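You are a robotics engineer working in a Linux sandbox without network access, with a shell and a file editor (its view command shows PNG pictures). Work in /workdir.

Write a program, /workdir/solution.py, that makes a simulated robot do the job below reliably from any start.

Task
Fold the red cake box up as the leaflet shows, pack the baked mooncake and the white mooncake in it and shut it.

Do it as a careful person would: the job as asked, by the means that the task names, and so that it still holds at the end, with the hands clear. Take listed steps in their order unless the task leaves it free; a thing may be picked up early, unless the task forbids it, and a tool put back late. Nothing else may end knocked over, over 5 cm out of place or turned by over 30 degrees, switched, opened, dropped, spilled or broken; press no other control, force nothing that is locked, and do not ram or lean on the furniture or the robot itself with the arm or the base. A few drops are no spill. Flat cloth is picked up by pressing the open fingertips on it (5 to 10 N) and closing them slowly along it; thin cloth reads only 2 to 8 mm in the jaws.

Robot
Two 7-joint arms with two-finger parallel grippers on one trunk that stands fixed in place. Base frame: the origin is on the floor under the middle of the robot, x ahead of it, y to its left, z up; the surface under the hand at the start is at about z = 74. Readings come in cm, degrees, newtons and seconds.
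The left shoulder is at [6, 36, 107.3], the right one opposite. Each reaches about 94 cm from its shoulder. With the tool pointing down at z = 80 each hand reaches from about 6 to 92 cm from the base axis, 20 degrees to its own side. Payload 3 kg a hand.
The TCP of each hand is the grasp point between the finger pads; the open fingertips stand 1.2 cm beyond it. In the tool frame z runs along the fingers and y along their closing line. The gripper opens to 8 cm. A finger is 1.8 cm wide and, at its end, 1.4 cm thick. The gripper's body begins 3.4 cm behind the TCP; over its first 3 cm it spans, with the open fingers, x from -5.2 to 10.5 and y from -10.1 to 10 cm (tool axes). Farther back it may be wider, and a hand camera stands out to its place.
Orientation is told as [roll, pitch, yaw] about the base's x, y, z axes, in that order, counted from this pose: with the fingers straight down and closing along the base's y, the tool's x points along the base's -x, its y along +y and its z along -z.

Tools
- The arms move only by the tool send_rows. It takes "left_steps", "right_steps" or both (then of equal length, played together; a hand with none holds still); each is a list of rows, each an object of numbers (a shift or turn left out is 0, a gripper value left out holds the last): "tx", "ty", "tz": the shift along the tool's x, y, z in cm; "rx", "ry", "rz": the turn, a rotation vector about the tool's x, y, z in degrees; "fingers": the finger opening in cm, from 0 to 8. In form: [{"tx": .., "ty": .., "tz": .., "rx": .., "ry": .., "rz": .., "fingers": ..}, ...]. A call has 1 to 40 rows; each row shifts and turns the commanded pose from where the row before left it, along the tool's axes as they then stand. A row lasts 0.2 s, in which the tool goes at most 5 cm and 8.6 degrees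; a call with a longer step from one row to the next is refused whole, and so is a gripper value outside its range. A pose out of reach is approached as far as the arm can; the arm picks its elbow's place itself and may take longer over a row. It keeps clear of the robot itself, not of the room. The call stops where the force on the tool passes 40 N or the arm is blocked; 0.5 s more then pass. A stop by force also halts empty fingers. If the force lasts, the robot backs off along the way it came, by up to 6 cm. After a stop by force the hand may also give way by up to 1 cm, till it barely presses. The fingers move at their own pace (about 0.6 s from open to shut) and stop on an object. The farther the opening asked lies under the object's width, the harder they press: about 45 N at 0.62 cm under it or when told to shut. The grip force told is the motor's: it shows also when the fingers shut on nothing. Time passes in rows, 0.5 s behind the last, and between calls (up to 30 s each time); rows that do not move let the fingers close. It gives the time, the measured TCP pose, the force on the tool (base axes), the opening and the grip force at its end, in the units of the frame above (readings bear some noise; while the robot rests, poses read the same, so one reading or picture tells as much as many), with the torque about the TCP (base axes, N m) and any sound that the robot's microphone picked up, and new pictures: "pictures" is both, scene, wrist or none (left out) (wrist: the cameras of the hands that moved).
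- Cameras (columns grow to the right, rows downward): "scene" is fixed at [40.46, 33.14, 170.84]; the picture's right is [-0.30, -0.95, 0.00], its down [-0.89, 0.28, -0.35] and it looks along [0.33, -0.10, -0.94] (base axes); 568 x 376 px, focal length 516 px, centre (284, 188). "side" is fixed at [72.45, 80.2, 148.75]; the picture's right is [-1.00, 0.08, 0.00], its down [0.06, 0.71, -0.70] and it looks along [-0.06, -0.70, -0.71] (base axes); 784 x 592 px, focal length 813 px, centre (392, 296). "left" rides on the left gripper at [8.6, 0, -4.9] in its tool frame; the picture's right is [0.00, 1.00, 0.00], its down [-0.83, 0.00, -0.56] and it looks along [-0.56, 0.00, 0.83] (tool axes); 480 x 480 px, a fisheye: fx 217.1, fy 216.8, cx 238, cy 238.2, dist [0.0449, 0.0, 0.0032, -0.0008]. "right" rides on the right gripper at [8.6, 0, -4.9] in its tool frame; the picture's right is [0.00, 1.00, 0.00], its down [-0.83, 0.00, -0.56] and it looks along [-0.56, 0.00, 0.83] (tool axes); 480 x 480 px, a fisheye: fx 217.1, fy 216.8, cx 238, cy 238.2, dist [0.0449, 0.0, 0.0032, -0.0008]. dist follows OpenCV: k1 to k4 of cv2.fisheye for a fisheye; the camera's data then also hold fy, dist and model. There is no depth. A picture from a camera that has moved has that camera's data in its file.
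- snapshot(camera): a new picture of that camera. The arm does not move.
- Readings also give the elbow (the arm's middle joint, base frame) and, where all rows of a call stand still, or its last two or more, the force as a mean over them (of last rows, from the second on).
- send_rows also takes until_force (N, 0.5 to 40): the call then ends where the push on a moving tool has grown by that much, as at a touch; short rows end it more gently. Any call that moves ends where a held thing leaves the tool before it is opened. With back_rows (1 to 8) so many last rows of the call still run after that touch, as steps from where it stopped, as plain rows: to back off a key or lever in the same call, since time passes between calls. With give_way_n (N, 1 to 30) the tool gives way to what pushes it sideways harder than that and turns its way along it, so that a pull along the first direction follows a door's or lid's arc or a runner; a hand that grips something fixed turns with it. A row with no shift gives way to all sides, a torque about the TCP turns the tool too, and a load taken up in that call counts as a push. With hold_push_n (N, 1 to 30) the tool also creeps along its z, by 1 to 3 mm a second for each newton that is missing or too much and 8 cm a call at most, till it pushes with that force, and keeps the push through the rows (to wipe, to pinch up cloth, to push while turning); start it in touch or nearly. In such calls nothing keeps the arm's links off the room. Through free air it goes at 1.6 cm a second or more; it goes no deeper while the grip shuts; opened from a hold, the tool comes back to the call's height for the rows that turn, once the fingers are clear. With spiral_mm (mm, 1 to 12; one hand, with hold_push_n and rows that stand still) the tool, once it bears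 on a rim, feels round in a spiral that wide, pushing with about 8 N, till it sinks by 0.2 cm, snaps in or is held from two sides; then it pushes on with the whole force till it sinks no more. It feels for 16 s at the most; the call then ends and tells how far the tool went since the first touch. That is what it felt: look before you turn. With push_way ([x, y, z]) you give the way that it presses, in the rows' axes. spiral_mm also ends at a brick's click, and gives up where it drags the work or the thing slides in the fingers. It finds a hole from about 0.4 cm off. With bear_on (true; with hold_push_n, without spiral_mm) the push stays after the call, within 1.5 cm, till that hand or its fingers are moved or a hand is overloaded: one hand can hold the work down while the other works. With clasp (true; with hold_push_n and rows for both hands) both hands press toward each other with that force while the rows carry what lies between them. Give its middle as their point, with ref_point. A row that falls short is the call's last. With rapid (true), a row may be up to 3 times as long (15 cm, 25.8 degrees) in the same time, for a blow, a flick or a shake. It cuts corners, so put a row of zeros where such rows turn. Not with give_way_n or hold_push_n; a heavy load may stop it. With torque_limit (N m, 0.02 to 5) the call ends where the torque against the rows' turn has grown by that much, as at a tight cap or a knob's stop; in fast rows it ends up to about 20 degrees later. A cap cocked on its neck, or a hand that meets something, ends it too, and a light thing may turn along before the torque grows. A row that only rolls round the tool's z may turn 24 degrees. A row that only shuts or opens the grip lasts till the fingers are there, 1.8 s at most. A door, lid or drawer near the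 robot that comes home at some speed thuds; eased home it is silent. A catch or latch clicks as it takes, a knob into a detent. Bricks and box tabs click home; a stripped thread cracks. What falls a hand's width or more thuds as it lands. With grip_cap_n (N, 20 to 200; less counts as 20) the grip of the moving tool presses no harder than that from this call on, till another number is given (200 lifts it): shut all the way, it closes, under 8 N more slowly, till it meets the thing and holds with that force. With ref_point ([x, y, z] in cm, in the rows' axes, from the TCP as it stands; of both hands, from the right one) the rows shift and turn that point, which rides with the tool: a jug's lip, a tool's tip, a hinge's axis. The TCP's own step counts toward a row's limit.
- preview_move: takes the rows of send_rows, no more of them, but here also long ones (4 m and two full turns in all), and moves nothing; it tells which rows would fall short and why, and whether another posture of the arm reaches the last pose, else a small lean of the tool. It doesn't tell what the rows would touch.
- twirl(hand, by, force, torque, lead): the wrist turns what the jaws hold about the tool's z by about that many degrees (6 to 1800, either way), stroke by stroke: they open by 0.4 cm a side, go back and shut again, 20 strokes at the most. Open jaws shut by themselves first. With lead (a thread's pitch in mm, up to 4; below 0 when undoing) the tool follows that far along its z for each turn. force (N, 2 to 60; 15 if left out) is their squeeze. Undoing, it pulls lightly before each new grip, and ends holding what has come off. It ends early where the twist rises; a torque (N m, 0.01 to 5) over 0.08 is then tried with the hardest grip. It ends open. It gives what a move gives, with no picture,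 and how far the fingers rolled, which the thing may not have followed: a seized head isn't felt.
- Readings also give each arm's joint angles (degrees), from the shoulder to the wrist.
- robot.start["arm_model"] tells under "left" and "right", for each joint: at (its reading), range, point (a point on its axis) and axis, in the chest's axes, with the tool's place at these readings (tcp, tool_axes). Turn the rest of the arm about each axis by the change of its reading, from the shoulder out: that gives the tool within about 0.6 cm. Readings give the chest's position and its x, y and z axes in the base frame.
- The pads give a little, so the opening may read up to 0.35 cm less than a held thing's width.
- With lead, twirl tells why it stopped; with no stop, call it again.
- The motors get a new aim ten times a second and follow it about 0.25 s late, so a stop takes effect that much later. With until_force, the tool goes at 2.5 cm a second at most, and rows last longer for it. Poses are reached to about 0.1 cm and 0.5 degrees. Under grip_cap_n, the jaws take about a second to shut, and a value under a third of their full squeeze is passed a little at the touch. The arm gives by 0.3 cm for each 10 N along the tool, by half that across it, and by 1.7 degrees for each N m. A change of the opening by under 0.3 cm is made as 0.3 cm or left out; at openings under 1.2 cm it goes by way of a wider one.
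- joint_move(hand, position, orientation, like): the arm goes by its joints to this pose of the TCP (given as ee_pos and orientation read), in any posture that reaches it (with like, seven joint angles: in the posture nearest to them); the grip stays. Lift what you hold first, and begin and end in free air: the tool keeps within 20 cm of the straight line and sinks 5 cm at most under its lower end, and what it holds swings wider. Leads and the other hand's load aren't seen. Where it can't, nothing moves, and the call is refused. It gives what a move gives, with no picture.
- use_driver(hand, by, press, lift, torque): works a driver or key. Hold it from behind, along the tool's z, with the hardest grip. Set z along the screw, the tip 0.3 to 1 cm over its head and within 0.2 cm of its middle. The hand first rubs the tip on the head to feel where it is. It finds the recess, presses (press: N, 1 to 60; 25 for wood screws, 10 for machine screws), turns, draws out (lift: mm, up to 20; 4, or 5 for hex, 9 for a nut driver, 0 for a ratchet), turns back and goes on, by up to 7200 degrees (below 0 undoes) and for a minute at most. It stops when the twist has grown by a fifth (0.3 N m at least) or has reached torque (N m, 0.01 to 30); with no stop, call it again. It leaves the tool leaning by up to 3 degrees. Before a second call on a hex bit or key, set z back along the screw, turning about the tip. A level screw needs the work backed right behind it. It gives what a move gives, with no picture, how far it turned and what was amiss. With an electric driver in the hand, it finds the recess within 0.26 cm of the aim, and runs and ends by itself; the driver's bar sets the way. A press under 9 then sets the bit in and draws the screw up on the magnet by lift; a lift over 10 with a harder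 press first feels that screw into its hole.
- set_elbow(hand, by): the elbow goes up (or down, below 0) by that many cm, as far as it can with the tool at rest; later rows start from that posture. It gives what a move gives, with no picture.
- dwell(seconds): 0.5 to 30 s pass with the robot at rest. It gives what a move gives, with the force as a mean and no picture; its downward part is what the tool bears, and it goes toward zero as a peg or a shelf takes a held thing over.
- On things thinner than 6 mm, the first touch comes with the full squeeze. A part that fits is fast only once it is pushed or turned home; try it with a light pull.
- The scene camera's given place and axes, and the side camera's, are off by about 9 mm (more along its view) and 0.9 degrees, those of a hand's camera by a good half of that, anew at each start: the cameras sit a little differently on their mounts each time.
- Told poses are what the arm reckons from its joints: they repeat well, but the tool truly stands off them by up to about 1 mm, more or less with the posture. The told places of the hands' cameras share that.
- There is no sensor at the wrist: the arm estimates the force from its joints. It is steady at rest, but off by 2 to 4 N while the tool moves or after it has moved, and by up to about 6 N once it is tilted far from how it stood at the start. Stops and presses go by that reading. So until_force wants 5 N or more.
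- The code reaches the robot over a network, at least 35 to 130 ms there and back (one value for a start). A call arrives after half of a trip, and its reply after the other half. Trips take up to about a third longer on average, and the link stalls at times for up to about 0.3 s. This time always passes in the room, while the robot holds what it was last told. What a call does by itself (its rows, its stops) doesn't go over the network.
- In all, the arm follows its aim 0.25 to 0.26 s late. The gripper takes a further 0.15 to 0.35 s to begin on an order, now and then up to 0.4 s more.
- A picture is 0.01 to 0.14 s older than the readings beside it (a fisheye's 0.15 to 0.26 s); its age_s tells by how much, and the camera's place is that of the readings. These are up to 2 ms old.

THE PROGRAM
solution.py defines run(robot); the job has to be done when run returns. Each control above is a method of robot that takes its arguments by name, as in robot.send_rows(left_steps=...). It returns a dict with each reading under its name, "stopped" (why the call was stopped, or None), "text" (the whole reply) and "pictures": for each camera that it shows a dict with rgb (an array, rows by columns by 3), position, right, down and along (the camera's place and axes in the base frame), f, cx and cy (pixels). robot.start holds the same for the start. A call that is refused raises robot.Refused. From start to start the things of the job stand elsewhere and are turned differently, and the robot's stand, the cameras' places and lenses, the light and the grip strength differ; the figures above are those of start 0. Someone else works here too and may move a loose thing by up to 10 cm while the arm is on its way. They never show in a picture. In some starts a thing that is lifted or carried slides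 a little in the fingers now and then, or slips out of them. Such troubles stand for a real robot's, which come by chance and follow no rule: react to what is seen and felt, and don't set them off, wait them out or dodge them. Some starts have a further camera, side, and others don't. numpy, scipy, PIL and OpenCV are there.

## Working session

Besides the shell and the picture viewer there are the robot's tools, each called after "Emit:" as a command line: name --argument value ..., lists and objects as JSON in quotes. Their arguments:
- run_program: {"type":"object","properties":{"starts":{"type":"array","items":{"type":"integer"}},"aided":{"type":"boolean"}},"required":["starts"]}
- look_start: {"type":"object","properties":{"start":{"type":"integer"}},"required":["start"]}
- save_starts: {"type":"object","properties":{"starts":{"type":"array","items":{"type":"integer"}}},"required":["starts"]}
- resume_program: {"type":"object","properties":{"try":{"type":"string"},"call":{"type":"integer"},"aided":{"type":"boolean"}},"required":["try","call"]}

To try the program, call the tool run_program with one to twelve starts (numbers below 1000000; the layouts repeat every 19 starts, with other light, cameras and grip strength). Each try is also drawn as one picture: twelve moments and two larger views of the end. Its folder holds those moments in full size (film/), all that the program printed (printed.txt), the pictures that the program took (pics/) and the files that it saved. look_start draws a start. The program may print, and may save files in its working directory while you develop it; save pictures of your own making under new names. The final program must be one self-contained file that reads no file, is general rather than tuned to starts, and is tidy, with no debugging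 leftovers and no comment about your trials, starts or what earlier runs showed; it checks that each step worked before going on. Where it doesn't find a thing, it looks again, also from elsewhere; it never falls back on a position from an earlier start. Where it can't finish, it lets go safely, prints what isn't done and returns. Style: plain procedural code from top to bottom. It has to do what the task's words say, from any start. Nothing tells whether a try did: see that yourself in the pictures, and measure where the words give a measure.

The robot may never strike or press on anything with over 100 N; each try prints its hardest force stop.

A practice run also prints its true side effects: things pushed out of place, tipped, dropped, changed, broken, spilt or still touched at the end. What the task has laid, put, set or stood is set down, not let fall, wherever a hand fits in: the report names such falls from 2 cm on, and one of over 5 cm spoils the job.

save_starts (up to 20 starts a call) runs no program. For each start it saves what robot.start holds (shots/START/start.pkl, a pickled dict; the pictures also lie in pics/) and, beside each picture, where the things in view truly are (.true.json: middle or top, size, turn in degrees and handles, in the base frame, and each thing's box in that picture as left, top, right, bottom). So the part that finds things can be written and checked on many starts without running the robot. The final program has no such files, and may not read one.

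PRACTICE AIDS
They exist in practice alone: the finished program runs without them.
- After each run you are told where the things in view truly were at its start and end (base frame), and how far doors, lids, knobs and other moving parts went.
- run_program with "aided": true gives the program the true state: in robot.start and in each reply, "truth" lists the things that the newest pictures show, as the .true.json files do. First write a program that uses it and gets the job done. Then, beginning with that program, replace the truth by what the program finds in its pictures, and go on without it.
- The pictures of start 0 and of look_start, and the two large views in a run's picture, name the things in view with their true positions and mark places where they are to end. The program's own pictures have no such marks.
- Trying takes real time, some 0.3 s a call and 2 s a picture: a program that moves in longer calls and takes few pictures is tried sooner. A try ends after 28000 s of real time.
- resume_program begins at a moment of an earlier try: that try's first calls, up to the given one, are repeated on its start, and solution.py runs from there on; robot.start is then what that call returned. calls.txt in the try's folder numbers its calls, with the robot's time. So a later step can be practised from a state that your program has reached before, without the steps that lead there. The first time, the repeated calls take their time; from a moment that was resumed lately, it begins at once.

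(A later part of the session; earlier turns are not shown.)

Emit:
resume_program --try "038_start13" --call 246 --aided true

```text
start 13: the program ran to its end; ended at 507 s after 26 calls; force stops 0; side effects: cake box lid is still touched; picture: runs/039_start13/film.png
truly, at the start (base frame, cm): red cake box middle [49.4, -31.2, 74.1], turned 94.0 degrees; baked mooncake middle [90.2, -31.5, 76.1], turned 7.0 degrees; red cake box inside top [49.2, -31.2, 74.3], turned 94.0 degrees; white mooncake middle [81.4, -29.5, 76.1], turned 7.0 degrees; red cake box back wall middle [40.3, -31.8, 74.1], turned to -0.0 degrees (shut 90.0, open 0.0); red cake box lid middle [31.8, -32.4, 74.1], turned to -0.0 degrees (shut 90.0, open 0.0); red cake box left lid wing middle [32.2, -42.4, 74.1], turned to 0.0 degrees (shut 90.0, open 0.0); red cake box left back ear middle [41.2, -42.8, 74.1], turned to 0.0 degrees (shut 90.0, open 0.0); red cake box lid flap middle [23.7, -33.0, 74.1], turned to 0.0 degrees (shut 90.0, open 0.0); red cake box right lid wing middle [30.8, -22.5, 74.1], turned to 0.0 degrees (shut 90.0, open 0.0); red cake box left side middle [50.2, -42.2, 74.1], turned to 0.0 degrees (shut 90.0, open 0.0); red cake box right back ear middle [39.6, -20.8, 74.1], turned to 0.0 degrees (shut 90.0, open 0.0); red cake box right side middle [48.6, -20.1, 74.1], turned to 0.0 degrees (shut 90.0, open 0.0); red cake box front wall middle [58.4, -30.5, 74.1], turned to -0.0 degrees (shut 90.0, open 0.0); red cake box left front ear middle [59.4, -41.5, 74.1], turned to -0.0 degrees (shut 90.0, open 0.0); red cake box wall top middle [61.2, -30.3, 74.1], turned to -0.0 degrees (shut 90.0, open 0.0)
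truly, at the end (base frame, cm): red cake box middle [49.1, -18.3, 74.1], turned 0.0 degrees; baked mooncake middle [52.5, -18.4, 75.6], turned 8.0 degrees; red cake box inside top [49.1, -18.2, 74.3], turned 0.0 degrees; white mooncake middle [45.6, -18.3, 75.6], turned 8.0 degrees; red cake box lid middle [49.1, -10.7, 84.2], turned to 47.6 degrees (shut 90.0, open 0.0); red cake box lid flap middle [49.1, -14.1, 90.8], turned to 52.8 degrees (shut 90.0, open 0.0); red cake box left lid wing middle [41.1, -12.5, 84.0], turned to 98.0 degrees (shut 90.0, open 0.0); red cake box right lid wing middle [57.3, -12.6, 84.0], turned to 91.2 degrees (shut 90.0, open 0.0); red cake box wall top middle [49.0, -24.7, 79.0], turned to 81.3 degrees (shut 90.0, open 0.0); red cake box back wall middle [49.1, -10.4, 76.2], turned to 57.5 degrees (shut 90.0, open 0.0); red cake box front wall middle [49.0, -25.0, 76.6], turned to 89.5 degrees (shut 90.0, open 0.0); red cake box inner wall middle [49.0, -24.3, 76.7], turned to 97.7 degrees (shut 90.0, open 0.0); red cake box left back ear middle [43.1, -11.9, 76.6], turned to 88.9 degrees (shut 90.0, open 0.0); red cake box right back ear middle [55.1, -12.0, 76.6], turned to 89.3 degrees (shut 90.0, open 0.0); red cake box left side middle [40.4, -18.3, 76.6], turned to 88.8 degrees (shut 90.0, open 0.0); red cake box right side middle [57.7, -18.4, 76.6], turned to 89.7 degrees (shut 90.0, open 0.0)
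truly, parts that move: red cake box back wall turns from 90 (shut) to 0 (open) degrees: -0 at the start, -0 to 90.6 on the way, 57.5 at the end; red cake box lid turns from 90 (shut) to 0 (open) degrees: -0 at the start, -0 to 75.8 on the way, 47.6 at the end; red cake box left lid wing turns from 90 (shut) to 0 (open) degrees: 0 at the start, 0 to 98.3 on the way, 98 at the end; red cake box left back ear turns from 90 (shut) to 0 (open) degrees: 0 at the start, 0 to 90.3 on the way, 88.9 at the end; red cake box lid flap turns from 90 (shut) to 0 (open) degrees: 0 at the start, 0 to 94.3 on the way, 52.8 at the end; red cake box right lid wing turns from 90 (shut) to 0 (open) degrees: 0 at the start, 0 to 91.3 on the way, 91.2 at the end; red cake box left side turns from 90 (shut) to 0 (open) degrees: 0 at the start, 0 to 88.8 on the way, 88.8 at the end; red cake box right back ear turns from 90 (shut) to 0 (open) degrees: 0 at the start, 0 to 90.1 on the way, 89.3 at the end
-0.1 0.1 y0 t0  
(8.6, 9.4) t454 |l -3.11 -0.03 7.90 F 1 1 1 w6.0 g0 |r 10.01 -0.01 9.16 F 0 -1 -1 w8.0 g0 |box 0.2 -0.1 0.1 y0 t0 l=69 
(7.8, 8.7) t456 |l -3.15 -0.04 7.92 F -0 1 2 w6.0 g0 |r 9.26 0.01 8.46 F 2 -1 0 w8.0 g0 |box 0.2 -0.1 0.1 y0 t0 lf=52 
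(7.2, 8.1) t457 |l -3.18 -0.03 7.91 F -1 0 2 w6.0 g0 |r 8.62 0.01 7.78 F 3 -1 -2 w8.0 g0 |box 0.2 -0.1 0.1 y0 t0 lf=66 
(6.6, 7.7) t458 |l -3.19 -0.03 7.91 F -2 0 3 w6.0 g0 |r 8.03 0.02 7.46 F 2 -1 -1 w8.0 g0 |box 0.2 -0.1 0.1 y0 t0 bw=90 lf=76 
(6.0, 7.5) t459 |l -3.23 -0.03 7.92 F -2 -0 3 w6.0 g0 |r 7.52 0.02 7.28 F 4 -2 -2 w8.0 g0 |box 0.2 -0.1 0.1 y0 t0 lf=84 
(5.4, 7.4) t460 |l -3.26 -0.05 7.91 F -3 -0 1 w6.1 g0 |r 6.99 0.01 7.20 F 3 -2 -0 w8.0 g0 |box 0.1 -0.1 0.1 y0 t0 bw=85 lbe=89 l=76 
(4.9, 7.4) t461 |l -3.23 0.00 8.00 F -3 -1 3 w6.1 g0 |r 6.63 -0.00 7.21 F 6 -1 0 w8.0 g0 |box -0.2 -0.1 0.1 y0 t0 lf=85 rbe=89 
(4.5, 7.4) t462 |l -3.29 0.03 8.05 F -4 -1 4 w6.1 g0 |r 6.26 0.06 7.26 F 8 -1 2 w8.0 g0 |box -0.4 0.0 0.1 y0 t0 lf=88 
(90, 73, 35, 5.5) t463 |l -3.24 0.03 8.05 F -8 -3 11 w6.1 g0 |r 6.32 0.03 7.18 F 8 -0 2 w8.0 g0 |box -0.4 0.0 0.1 y0 t0  
(90, 77, 35, 5.5) t464 |l -3.12 0.01 8.08 F -7 -3 14 w6.1 g0 |r 6.50 0.02 6.86 F 5 -1 0 w8.0 g0 |box -0.4 0.0 0.1 y0 t0 bw=88 l=74 lf=91 
(90, 80, 35, 5.5) t465 |l -2.85 0.04 8.08 F -5 -4 18 w6.1 g0 |r 6.66 -0.02 6.73 F 1 -1 -0 w8.0 g0 |box -0.4 0.0 0.1 y0 t0 bw=90 lbe=90 l=70 lf=94 rbe=90 
stop t468 |l -2.84 0.05 8.08 F -4 -3 18 w6.1 g0 |r 8.37 -0.05 4.52 F -0 -0 -2 w8.0 g0 |box -0.4 0.0 0.1 y0 t0 lf=94 
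(90, 85, 35, 5.5) t469 |l -2.82 0.05 8.07 F -9 -6 26 w6.1 g0 |r 8.40 -0.07 4.53 F -0 -0 -1 w8.0 g0 |box -0.4 0.0 0.1 y0 t0  
up t470 |l -3.17 0.06 8.05 F -4 -0 12 w6.1 g0 |r 8.41 -0.04 4.51 F -0 -0 -1 w8.0 g0 |box -0.4 0.0 0.1 y0 t0 bw=86 l=75 lf=88 
up t471 |l -4.12 -0.08 8.39 F 1 -0 1 w6.1 g0 |r 8.45 0.01 4.49 F -0 -0 -1 w8.0 g0 |box -0.5 0.0 0.1 y0 t0 bw=84 lbe=89 l=70 lf=53 rbe=89 
up t474 |l -9.05 -0.02 13.34 F -0 -0 -1 w6.1 g0 |r 8.44 0.02 4.48 F -1 -0 -1 w8.0 g0 |box -0.5 0.0 0.1 y0 t0 bw=58 l=48 
R off t475 |l -9.06 0.05 13.29 F 0 1 -2 w6.1 g0 |r 11.40 -0.05 12.45 F -1 -1 -1 w8.0 g0 |box -0.5 0.0 0.1 y0 t0  
dwell t486 |l -9.06 0.01 13.33 F 1 1 -1 w6.1 g0 |r 11.37 -0.05 12.47 F -0 -2 -1 w8.0 g0 |box -0.5 0.0 0.1 y0 t0  
dwell t496 |l -9.06 0.01 13.33 F 1 1 -1 w6.1 g0 |r 11.37 -0.05 12.47 F -1 -2 -1 w8.0 g0 |box -0.5 0.0 0.1 y0 t0  
dwell t507 |l -9.06 0.01 13.33 F 1 1 -1 w6.1 g0 |r 11.37 -0.05 12.47 F -1 -2 -1 w8.0 g0 |box -0.5 0.0 0.1 y0 t0
```

```bash
cd /workdir; head -5 runs/039_start13/printed.txt | cut -c1-200
```

```text
69 t451 |l -3.11 -0.01 7.95 F -0 1 2 w6.0 g0 |r 8.37 -0.01 4.60 F 2 -0 -0 w8.0 g0 |box 0.2 -0.1 0.1 y0 t0 bw=90 fw=90 iw=98 lbe=90 llw=98 ls=89 l=69 lf=47 rbe=90 rlw=91 rs=90 wt=81 
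over flap t452 |l -3.11 -0.02 7.92 F -0 1 1 w6.0 g0 |r 11.89 0.01 9.26 F 0 -0 -1 w8.0 g0 |box 0.2 -0.1 0.1 y0 t0  
(8.6, 9.4) t454 |l -3.11 -0.03 7.90 F 1 1 1 w6.0 g0 |r 10.01 -0.01 9.16 F 0 -1 -1 w8.0 g0 |box 0.2 -0.1 0.1 y0 t0 l=69 
(7.8, 8.7) t456 |l -3.15 -0.04 7.92 F -0 1 2 w6.0 g0 |r 9.26 0.01 8.46 F 2 -1 0 w8.0 g0 |box 0.2 -0.1 0.1 y0 t0 lf=52 
(7.2, 8.1) t457 |l -3.18 -0.03 7.91 F -1 0 2 w6.0 g0 |r 8.62 0.01 7.78 F 3 -1 -2 w8.0 g0 |box 0.2 -0.1 0.1 y0 t0 lf=66 
```

```bash
cd /workdir; ls w; ls runs | tail -5
```

```text
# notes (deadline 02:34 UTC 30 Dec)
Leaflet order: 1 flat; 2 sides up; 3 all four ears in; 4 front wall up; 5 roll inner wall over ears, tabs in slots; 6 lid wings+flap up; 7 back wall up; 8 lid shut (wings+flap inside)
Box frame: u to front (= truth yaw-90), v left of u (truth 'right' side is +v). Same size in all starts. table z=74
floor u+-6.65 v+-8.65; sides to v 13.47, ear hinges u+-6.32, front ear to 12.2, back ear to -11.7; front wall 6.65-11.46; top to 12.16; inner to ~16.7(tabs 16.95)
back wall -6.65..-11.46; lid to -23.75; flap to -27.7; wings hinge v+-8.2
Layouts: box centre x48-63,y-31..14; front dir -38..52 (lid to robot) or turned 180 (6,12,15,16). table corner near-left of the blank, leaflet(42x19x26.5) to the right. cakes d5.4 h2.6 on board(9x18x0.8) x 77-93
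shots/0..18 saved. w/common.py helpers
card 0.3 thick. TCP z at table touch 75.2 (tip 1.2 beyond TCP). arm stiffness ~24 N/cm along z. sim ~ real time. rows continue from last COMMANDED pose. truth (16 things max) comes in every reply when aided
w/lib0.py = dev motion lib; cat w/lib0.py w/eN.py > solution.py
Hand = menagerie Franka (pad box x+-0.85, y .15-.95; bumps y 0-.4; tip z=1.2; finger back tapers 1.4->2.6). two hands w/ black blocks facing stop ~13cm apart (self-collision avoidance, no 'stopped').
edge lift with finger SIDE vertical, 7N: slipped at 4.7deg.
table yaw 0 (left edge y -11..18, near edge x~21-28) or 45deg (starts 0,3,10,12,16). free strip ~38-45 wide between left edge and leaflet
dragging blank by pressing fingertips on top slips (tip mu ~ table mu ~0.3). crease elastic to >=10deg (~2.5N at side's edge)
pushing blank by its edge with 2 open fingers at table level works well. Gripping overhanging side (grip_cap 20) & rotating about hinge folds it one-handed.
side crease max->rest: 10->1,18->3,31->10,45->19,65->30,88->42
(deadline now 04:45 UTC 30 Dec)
110->53, 135->69 (hard stop ~135), pressed 18N:142->77, 28N:145->82, 32N:147->84 (ears bend back -11). no time creep, repeating doesn't add.
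two-handed side overfold works (w/e5.py): hold floor 15N at far side lean 15, pusher lean 20, hands' long axis along u
all.png
blank.png
common.py
dev.py
e1.py
e2.py
e3.py
e4.py
e5.py
e6.py
e7.py
f1.py
f10.py
f11.py
f12.py
f13.py
f14.py
f15.py
f16.py
f17.py
f18.py
f19.py
f2.py
f20.py
f21.py
f3.py
f4.py
f5.py
f6.py
f7.py
f8.py
f9.py
h2.py
kin.py
leaf.png
lib0.py
lib1.py
mk.sh
mont.py
ops.py
t1.py
v.png
035_start13
036_start13
037_start13
038_start13
039_start13
```

```bash
cd /workdir; cat w/lib1.py w/kin.py w/ops.py w/dev.py w/h2.py; cat w/mk.sh
```

```text
import numpy as np
import cv2
from scipy.optimize import least_squares
from scipy.spatial.transform import Rotation as Rot

Z = np.array([0.0, 0.0, 1.0])
DOWN = np.diag([-1.0, 1.0, -1.0])
HANDS = ('left', 'right')
SIGN = {'left': 1, 'right': -1}
OTHER = {'left': 'right', 'right': 'left'}
TIP, FINGER_HALF, FINGER_THICK, FINGER_TAPER = 1.2, 0.87, 1.4, 0.26
STIFFNESS = 33.0
CARD = 0.3
FLOOR_U, FLOOR_V, WALL, EAR_U = 6.65, 8.65, 4.82, 6.32
LID_U, FLAP_U, WING_V, WING_U, SKIRT = -11.46, -23.75, 8.2, -19.0, 3.95
S = {}


class Trouble(Exception):
    pass


def unit(v):
    v = np.asarray(v, float)
    return v / np.linalg.norm(v)


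def sin(deg):
    return np.sin(np.radians(deg))


def cos(deg):
    return np.cos(np.radians(deg))


def rot(axis, deg):
    return Rot.from_rotvec(unit(axis) * np.radians(deg)).as_matrix()


def measured(hand):
    r = S['reply']
    turn = Rot.from_euler('xyz', r[hand + '_orientation'], degrees=True).as_matrix()
    return np.array(r[hand + '_ee_pos'], float), turn @ DOWN


def force(hand):
    return np.array(S['reply'][hand + '_wrist_force'], float)


def stance(camera, toward=None, lean=0.0):
    """Tool axes of a hand that points down, its camera to one side and its top leaning toward another."""
    x = unit(np.asarray(camera, float) * [1, 1, 0])
    upright = np.column_stack([x, np.cross(-Z, x), -Z])
    return upright if toward is None else rot(np.cross(Z, toward), lean) @ upright


def tip_corners(R, width):
    return np.array([[x * FINGER_HALF, y * (width / 2 + t), TIP]
                     for x in (-1, 1) for y in (-1, 1) for t in (0, FINGER_THICK)]) @ R.T


def rows_for(hand, way, step, turn):
    p, R = S['aim'][hand]
    rows = []
    for point in way:
        q, Q = np.asarray(point[0], float), point[1]
        spin = Rot.from_matrix(R.T @ Q).as_rotvec()
        n = max(1, int(np.ceil(max(np.linalg.norm(q - p) / step, np.degrees(np.linalg.norm(spin)) / turn) - 1e-6)))
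        shift = (q - p) / n
        for _ in range(n):
            row = dict(zip(('tx', 'ty', 'tz', 'rx', 'ry', 'rz'), map(float, (*R.T @ shift, *np.degrees(spin / n)))))
            if len(point) > 2:
                row['fingers'] = float(point[2])
            p, R = p + shift, R @ Rot.from_rotvec(spin / n).as_matrix()
            rows.append((row, p, R))
    return rows


def move(ways, step=4.5, turn=8.3, **options):
    """Runs each hand through its poses (position, axes[, opening]). Gives True if no stop ended it early."""
    rows = {h: rows_for(h, way, step, turn) for h, way in ways.items()}
    count = max(map(len, rows.values()))
    for r in rows.values():
        r += [({'tx': 0.0}, *r[-1][1:])] * (count - len(r))
    for i in range(0, count, 40):
        steps = {h + '_steps': [x[0] for x in r[i:i + 40]] for h, r in rows.items()}
        S['reply'] = reply = S['robot'].send_rows(**steps, **options)
        note(reply)
        whole = not reply['stopped']
        for h, r in rows.items():
            S['aim'][h] = p, R = r[i:i + 40][-1][1:]
            q, Q = measured(h)
            load = np.linalg.norm(force(h))
            astray = np.linalg.norm(q - p) > 0.4 + load / 16 or Rot.from_matrix(R.T @ Q).magnitude() > np.radians(2 + load / 6)
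            if reply['stopped'] or astray:
                print('  !', h, reply['stopped'], q - p, np.degrees(Rot.from_matrix(R.T @ Q).as_rotvec()), extra(reply))
                S['aim'][h] = q, Q
                whole = False
        if not whole:
            return False
    return True


def go(hand, way, **options):
    return move({hand: way}, **options)


def wrist_angle(hand, p, R):
    """The camera's bearing, counted within the wrist's range, and the tool's lean as a rotation vector."""
    k = np.cross(-Z, R[:, 2])
    size = np.linalg.norm(k)
    lean = k / size * np.arctan2(size, -R[2, 2]) if size > 1e-9 else np.zeros(3)
    x = Rot.from_rotvec(-lean).apply(R[:, 0])
    reach = p[:2] - [6, 36 * SIGN[hand]]
    middle = np.degrees(np.arctan2(reach[1], reach[0])) + 180 - 45 * SIGN[hand]
    return (np.degrees(np.arctan2(x[1], x[0])) - middle + 180) % 360 - 180 + middle, lean


def route(hand, q, Q, width, clear=10.0):
    """Up to a height over the table, across with the wrist turning the way that it can, and down to the pose."""
    p, R = S['aim'][hand]
    low = S['table'] + clear
    a, b = np.array([p[0], p[1], max(p[2], low)]), np.array([q[0], q[1], max(q[2], low)])
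    (first, lean0), (last, lean1) = wrist_angle(hand, a, R), wrist_angle(hand, b, Q)
    n = int(abs(last - first) / 41) + 1
    way = [(a, R)] if a[2] > p[2] else []
    for t in np.arange(1, n + 1) / n:
        bearing = first + (last - first) * t
        lean = Rot.from_rotvec(lean0 + (lean1 - lean0) * t).as_matrix()
        way.append((a + (b - a) * t, lean @ stance([cos(bearing), sin(bearing), 0]), width))
    return way + ([(q, Q, width)] if b[2] > q[2] else [])


def travel(hand, q, Q, width, clear=10.0):
    if not go(hand, route(hand, q, Q, width, clear)):
        if S['reply']['stopped'] or np.linalg.norm(S['aim'][hand][0] - q) > 1.5 or not go(hand, [(q, Q)]):
            raise Trouble('the %s hand could not get to its place' % hand)


def at(a, b, z=0.0):
    centre, u, v = S['box']
    return centre + a * u + b * v + z * Z


def shifted(hand, shift):
    p, R = S['aim'][hand]
    return p + shift, R


def over(point, R, width):
    """The TCP's place at which the lowest edge of the fingertips is at the point."""
    corners = tip_corners(R, width)
    low = corners[corners[:, 2] < corners[:, 2].min() + 0.02]
    return point - low.mean(0)


def hold(hand, point, R, width, newtons, clear=10.0):
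    p = over(point + CARD * Z, R, width)
    travel(hand, p + 0.8 * Z, R, width, clear)
    go(hand, [(p - newtons / STIFFNESS * Z, R)], step=0.4)
    missing = newtons - force(hand)[2]
    if missing > 3:
        go(hand, [shifted(hand, -min(missing, 15) / STIFFNESS * Z)])


def pusher(hinge, out, length, angle, lean, grab=1.6):
    """The pose at which both fingers bear on the outside of a panel that stands at that angle."""
    R = stance(out, out, lean)
    radial, normal = out * cos(angle) + Z * sin(angle), out * sin(angle) - Z * cos(angle)
    edge = hinge + length * radial + grab * (R[:, 2] if angle < 90 - lean else -radial)
    edge += (CARD / 2 + 2 * FINGER_HALF * (max(0, -sin(angle + lean)) if angle > 90 else 0)) * normal
    return edge - TIP * R[:, 2] + FINGER_HALF * R[:, 0], R


def chain(hand, joints):
    """Points and axes of the arm's joints, and the tool's pose, at these joint angles (base frame)."""
    model, chest = S['arms'][hand], S['chest']
    R, t, points, axes = np.eye(3), chest, [], []
    for point, axis, turn in zip(model['point'], model['axis'], np.asarray(joints) - model['at']):
        points.append(R @ point + t)
        axes.append(R @ axis)
        R = R @ rot(axis, turn)
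        t = points[-1] - R @ point
    return np.array(points), np.array(axes), R @ model['tcp'] + t, R @ np.transpose(model['tool_axes'])


def swivel(hand, points):
    """How far the elbow is swung outward about the line from the shoulder to the wrist, in degrees."""
    line = unit(points[5] - points[0])
    outward = unit(np.cross(Z, line)) * SIGN[hand]
    elbow = points[3] - points[0]
    return np.degrees(np.arctan2(elbow @ outward, elbow @ np.cross(line, outward) * SIGN[hand]))


def posture(hand, p, R, swing):
    """Joint angles that bring the tool to the pose with the elbow swung outward by that much, and the miss."""
    limits = np.array(S['arms'][hand]['range']) + [4, -4]

    def errors(joints):
        points, _, q, Q = chain(hand, joints)
        return np.r_[q - p, 20 * Rot.from_matrix(Q @ R.T).as_rotvec(), 0.01 * (swivel(hand, points) - swing), 0.001 * joints[[0, 2]]]

    seed = np.array([0, 10, 0, 120, 0, 50, -45.0])
    fit = least_squares(errors, seed, bounds=limits.T, max_nfev=60)
    return fit.x, np.linalg.norm(fit.fun[:6])


def best_posture(hand, p, R):
    lean = -R[:, 2] @ unit(np.cross(Z, p - S['chest'] - [6, 36 * SIGN[hand], 0])) * SIGN[hand]
    return posture(hand, p, R, max(np.degrees(np.arcsin(lean)), 0) + 8)


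def settle(hand, p, R):
    joints, miss = best_posture(hand, p, R)
    turn = Rot.from_matrix(R @ DOWN.T).as_euler('xyz', degrees=True)
    S['reply'] = S['robot'].joint_move(hand=hand, position=list(map(float, p)), orientation=list(map(float, turn)), like=list(map(float, joints)))
    note(S['reply']); print('   jm', joints, '%.2f' % miss, extra(S['reply']), S['reply']['clock'])
    S['aim'][hand] = p, R


def ear_peg(end, side, angle, R):
    """Where the shut fingers stand to hold an ear at that angle."""
    c, u, v = S['box']
    along, normal = end * u * cos(angle) - side * v * sin(angle), end * u * sin(angle) + side * v * cos(angle)
    height = np.interp(angle, [20, 100], [1.7, 3.0])
    radius = np.interp(angle, [10, 60, 90, 150], [5.5, 4.2, 3.8, 3.3])
    gap = CARD / 2 + FINGER_HALF * abs(normal @ v) + np.interp(angle, [20, 90], [1.4, 1.9]) * abs(normal @ u)
    tip = at(end * EAR_U, side * (FLOOR_V + 0.15 * height), height) + radius * along + gap * normal
    return tip - TIP * R[:, 2], R


def reachable_camera(hand, p, choices):
    """Of these ways for the camera to face, the one nearest to the middle of the wrist's range."""
    reach = p[:2] - [6, 36 * SIGN[hand]]
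    middle = np.degrees(np.arctan2(reach[1], reach[0])) + 180 - 45 * SIGN[hand]
    return max(choices, key=lambda d: d @ [cos(middle), sin(middle), 0])


def grip_wall(hand, hinge, angle, camera=None, lean=0.0, reach=2.0, press=15):
    """Takes a panel that stands on this hand's side of the box from above, and bears down on it."""
    c, u, v = S['box']
    out = SIGN[hand] * v
    camera = reachable_camera(hand, hinge, (u, -u)) if camera is None else camera
    R = rot(np.cross(Z, out), 90 - angle) @ stance(camera, camera, lean)
    radial = out * cos(angle) + Z * sin(angle)
    p = hinge + reach * radial - TIP * R[:, 2]
    travel(hand, p + 4 * radial, R, 3.6, 8.5)
    go(hand, [(p, R)], step=1.5)
    go(hand, [(p, R, 0.0)] * 5, grip_cap_n=40)
    go(hand, [(p - press / STIFFNESS * radial, R)], step=0.3)


def let_go(hand, width=3.6):
    p, R = measured(hand)
    go(hand, [(p, R)] + [(p, R, width)] * 4 + [(p - 4.5 * R[:, 2], R)], step=1.5)


def fold_ears():
    for worker in HANDS:
        c, u, v = true_box(); side = SIGN[worker]; holder = OTHER[worker]
        grip_wall(holder, at(0, -side * FLOOR_V, 0.15), 77); st('hold')
        R = stance(side * v, side * v, 15)
        for end in (1, -1):
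            travel(worker, ear_peg(end, side, -28, R)[0], R, 0, 8.5)
            go(worker, [ear_peg(end, side, a, R) for a in np.linspace(-28, 30, 7)[1:]]); st('30')
            go(worker, [ear_peg(end, side, a, R) for a in np.linspace(30, 90, 7)[1:]]); st('90')
            go(worker, [ear_peg(end, side, a, R) for a in np.linspace(90, 160, 8)[1:]]); st('160')
            go(worker, [ear_peg(end, side, a, R) for a in np.linspace(160, 70, 8)[1:]])
            go(worker, [shifted(worker, 4 * Z)]); st('rest')
        let_go(holder); st('free')


def slide_box(hand, centre, turn):
    """Slides the box that the hand grips to a new middle while turning it by that many degrees."""
    c, u, v = S['box']
    p, R = S['aim'][hand]
    n = int(max(abs(turn) / 6, np.linalg.norm(centre - c) / 2)) + 1
    way = [(c + (centre - c) * t + rot(Z, turn * t) @ (p - c), rot(Z, turn * t) @ R) for t in np.arange(1, n + 1) / n]
    done = go(hand, way)
    S['box'] = centre, rot(Z, turn) @ u, rot(Z, turn) @ v
    return done


def roller(a, z, tilt, width, across, camera):
    """The pose at which the inner edge of the rear fingertip is at (a, z), the jaws closing along the box."""
    c, u, v = S['box']
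    R = stance(camera, u, tilt)
    return at(a, across, z) + width / 2 * (u * cos(tilt) - Z * sin(tilt)) - TIP * R[:, 2], R, width

np.set_printoptions(precision=2, suppress=True, linewidth=200)
def note(r):
    t = r.get('truth')
    if t:
        for x in (t['things'] if isinstance(t, dict) and 'things' in t else t): S.setdefault('T', {})[x['name']] = x
def extra(r):
    return ' / '.join(l for l in r['text'].split('\n') if not l.startswith(('left_', 'right_', 'chest', 'clock', 'stops so', 'left joints', 'right joints')))
def angles():
    return {n[13:]: t['now'] for n, t in S['T'].items() if 'now' in t and abs(t['now']) > 0.5}
def true_box():
    b = S['T']['red cake box']; a = b['yaw'] - 90
    u = np.array([cos(a), sin(a), 0]); v = np.array([-u[1], u[0], 0])
    v = v * S.get('flip', 1)
    S['box'] = np.array([b['centre'][0], b['centre'][1], 74.0]), u, v
    return S['box']
def begin(robot):
    S.update(robot=robot, reply=robot.start, table=74.0)
    S['aim'] = {h: measured(h) for h in HANDS}
    note(robot.start)
    S['arms'] = robot.start.get('arm_model') or ARM13; S['chest'] = np.array(robot.start['chest position'])
    if 'red cake box' not in S.get('T', {}): note(robot.snapshot(camera='side'))
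    true_box()
def st(tag=''):
    S.setdefault('last', {}); c, u, v = S['box']; r = S['reply']; o = '%s t%.0f' % (tag, r['clock'])
    for h in HANDS:
        p = measured(h)[0] - c; F = force(h)
        if p[2] < 24: o += ' |%s %.2f %.2f %.2f F %.0f %.0f %.0f w%.1f g%.0f' % (h[0], p @ u, p @ v, p[2], F @ u, F @ v, F[2], r[h + '_grip_width'], r[h + '_gripper_force'])
    b = S['T']['red cake box']; d = b['centre'] - c
    print(o, '|box %.1f %.1f %.1f y%.0f t%.0f' % (d @ u, d @ v, d[2], b['yaw'], b['tilt']), ' '.join('%s=%.0f' % (''.join(w[0] for w in k.split()), a) for k, a in sorted(angles().items()) if abs(S.setdefault('last', {}).get(k, 0) - a) > 0.7), extra(r))
    S['last'].update({k: a for k, a in angles().items() if abs(S['last'].get(k, 0) - a) > 0.7})
def snap(cam='side'):
    r = S['robot'].snapshot(camera=cam); note(r); return r
ARM13 = {'left': {'at': [38.82, -0.58, 10.87, 122.21, 0.22, 58.25, 49.7], 'range': [[-164.0, 164.0], [-99.0, 99.0], [-164.0, 164.0], [6.0, 174.0], [-164.0, 164.0], [-33.0, 179.0], [-209.0, 119.0]], 'point': [[6.0, 36.0, 0.0], [6.0, 36.0, 0.0], [5.75, 36.2, 31.6], [11.09, 29.91, 31.68], [35.06, 1.7, 18.56], [35.06, 1.7, 18.56], [40.77, -5.03, 7.88]], 'axis': [[0.0, 0.0, -1.0], [0.6269, 0.7791, 0.0], [0.0079, -0.0063, -1.0], [0.7625, 0.6469, 0.0019], [-0.5516, 0.6486, 0.5245], [0.7612, 0.6485, -0.0014], [-0.0002, 0.0025, 1.0]], 'slides': [False, False, False, False, False, False, False], 'tcp': [40.77, -5.05, -2.12], 'tool_axes': [[-1.0, -0.0022, -0.0002], [-0.0022, 1.0, -0.0025], [0.0002, -0.0025, -1.0]]}, 'right': {'at': [-3.66, -41.28, 4.37, 163.82, 3.48, 57.51, -2.35], 'range': [[-164.0, 164.0], [-99.0, 99.0], [-164.0, 164.0], [6.0, 174.0], [-164.0, 164.0], [-33.0, 179.0], [-209.0, 119.0]], 'point': [[6.0, -36.0, 0.0], [6.0, -36.0,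 0.0], [-14.8, -34.67, 23.75], [-8.59, -34.44, 29.17], [28.19, -35.37, 15.43], [28.19, -35.37, 15.43], [36.96, -35.7, 4.72]], 'axis': [[0.0, 0.0, 1.0], [0.0639, 0.998, 0.0], [-0.6584, 0.0421, 0.7515], [0.0065, 0.9987, -0.0503], [0.842, -0.0326, -0.5385], [0.0393, 0.9992, 0.0009], [-0.0016, 0.001, -1.0]], 'slides': [False, False, False, False, False, False, False], 'tcp': [36.95, -35.69, -5.28], 'tool_axes': [[-1.0, -0.0018, 0.0016], [-0.0018, 1.0, 0.001], [-0.0016, 0.001, -1.0]]}}
def arms():
    r = S['reply']
    for h in HANDS:
        j = np.array(r[h + '_joint angles']); pts, ax, p, R = chain(h, j)
        print('    ', h, np.round(j).astype(int), 'elbow', np.round(pts[3]).astype(int), 'wrist', np.round(pts[5]).astype(int), 'swivel %.0f' % swivel(h, pts))

def nudge(out, a, z, lean, across=0.0):
    R = stance(out, out, lean)
    return at(a, across, z) - TIP * R[:, 2] + FINGER_HALF * R[:, 0], R

def lid_pose(b, l, lean, d):
    c, u, v = S['box']
    return pusher(at(-FLOOR_U - WALL * cos(b), 0, 0.15 + WALL * sin(b)), -u, d, b + l, lean, 0)

def peg(end, side, angle, R, radius=3.3):
    c, u, v = S['box']
    along, normal = end * u * cos(angle) - side * v * sin(angle), end * u * sin(angle) + side * v * cos(angle)
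    gap = CARD / 2 + FINGER_HALF * abs(normal @ u) + 1.8 * abs(normal @ v)
    return at(end * EAR_U, side * FLOOR_V, 3.0) + radius * along + gap * normal - TIP * R[:, 2], R


def flap_pose(l, f, lean=48, r=2.8):
    c, u, v = S['box']
    hinge = np.array([-FLOOR_U + 12.29 * sin(l), 4.97 + 12.29 * cos(l)])
    a = 90 - l - f
    edge = hinge + r * np.array([cos(a), sin(a)]) + (0.15 + 2 * FINGER_HALF * max(0, sin(a + 90 - lean))) * np.array([-sin(a), cos(a)])
    return nudge(u, *edge, lean)


def lift_pose(b, l, lean=48, f=50):
    c, u, v = S['box']
    hinge = at(-FLOOR_U - WALL * cos(b) - 12.29 * cos(b + l), 0, 0.15 + WALL * sin(b) + 12.29 * sin(b + l))
    return pusher(hinge, -u, 2.0, b + l + f, lean, 0)

cd /workdir; cat w/lib1.py w/kin.py w/ops.py w/dev.py w/$1.py > solution.py
```

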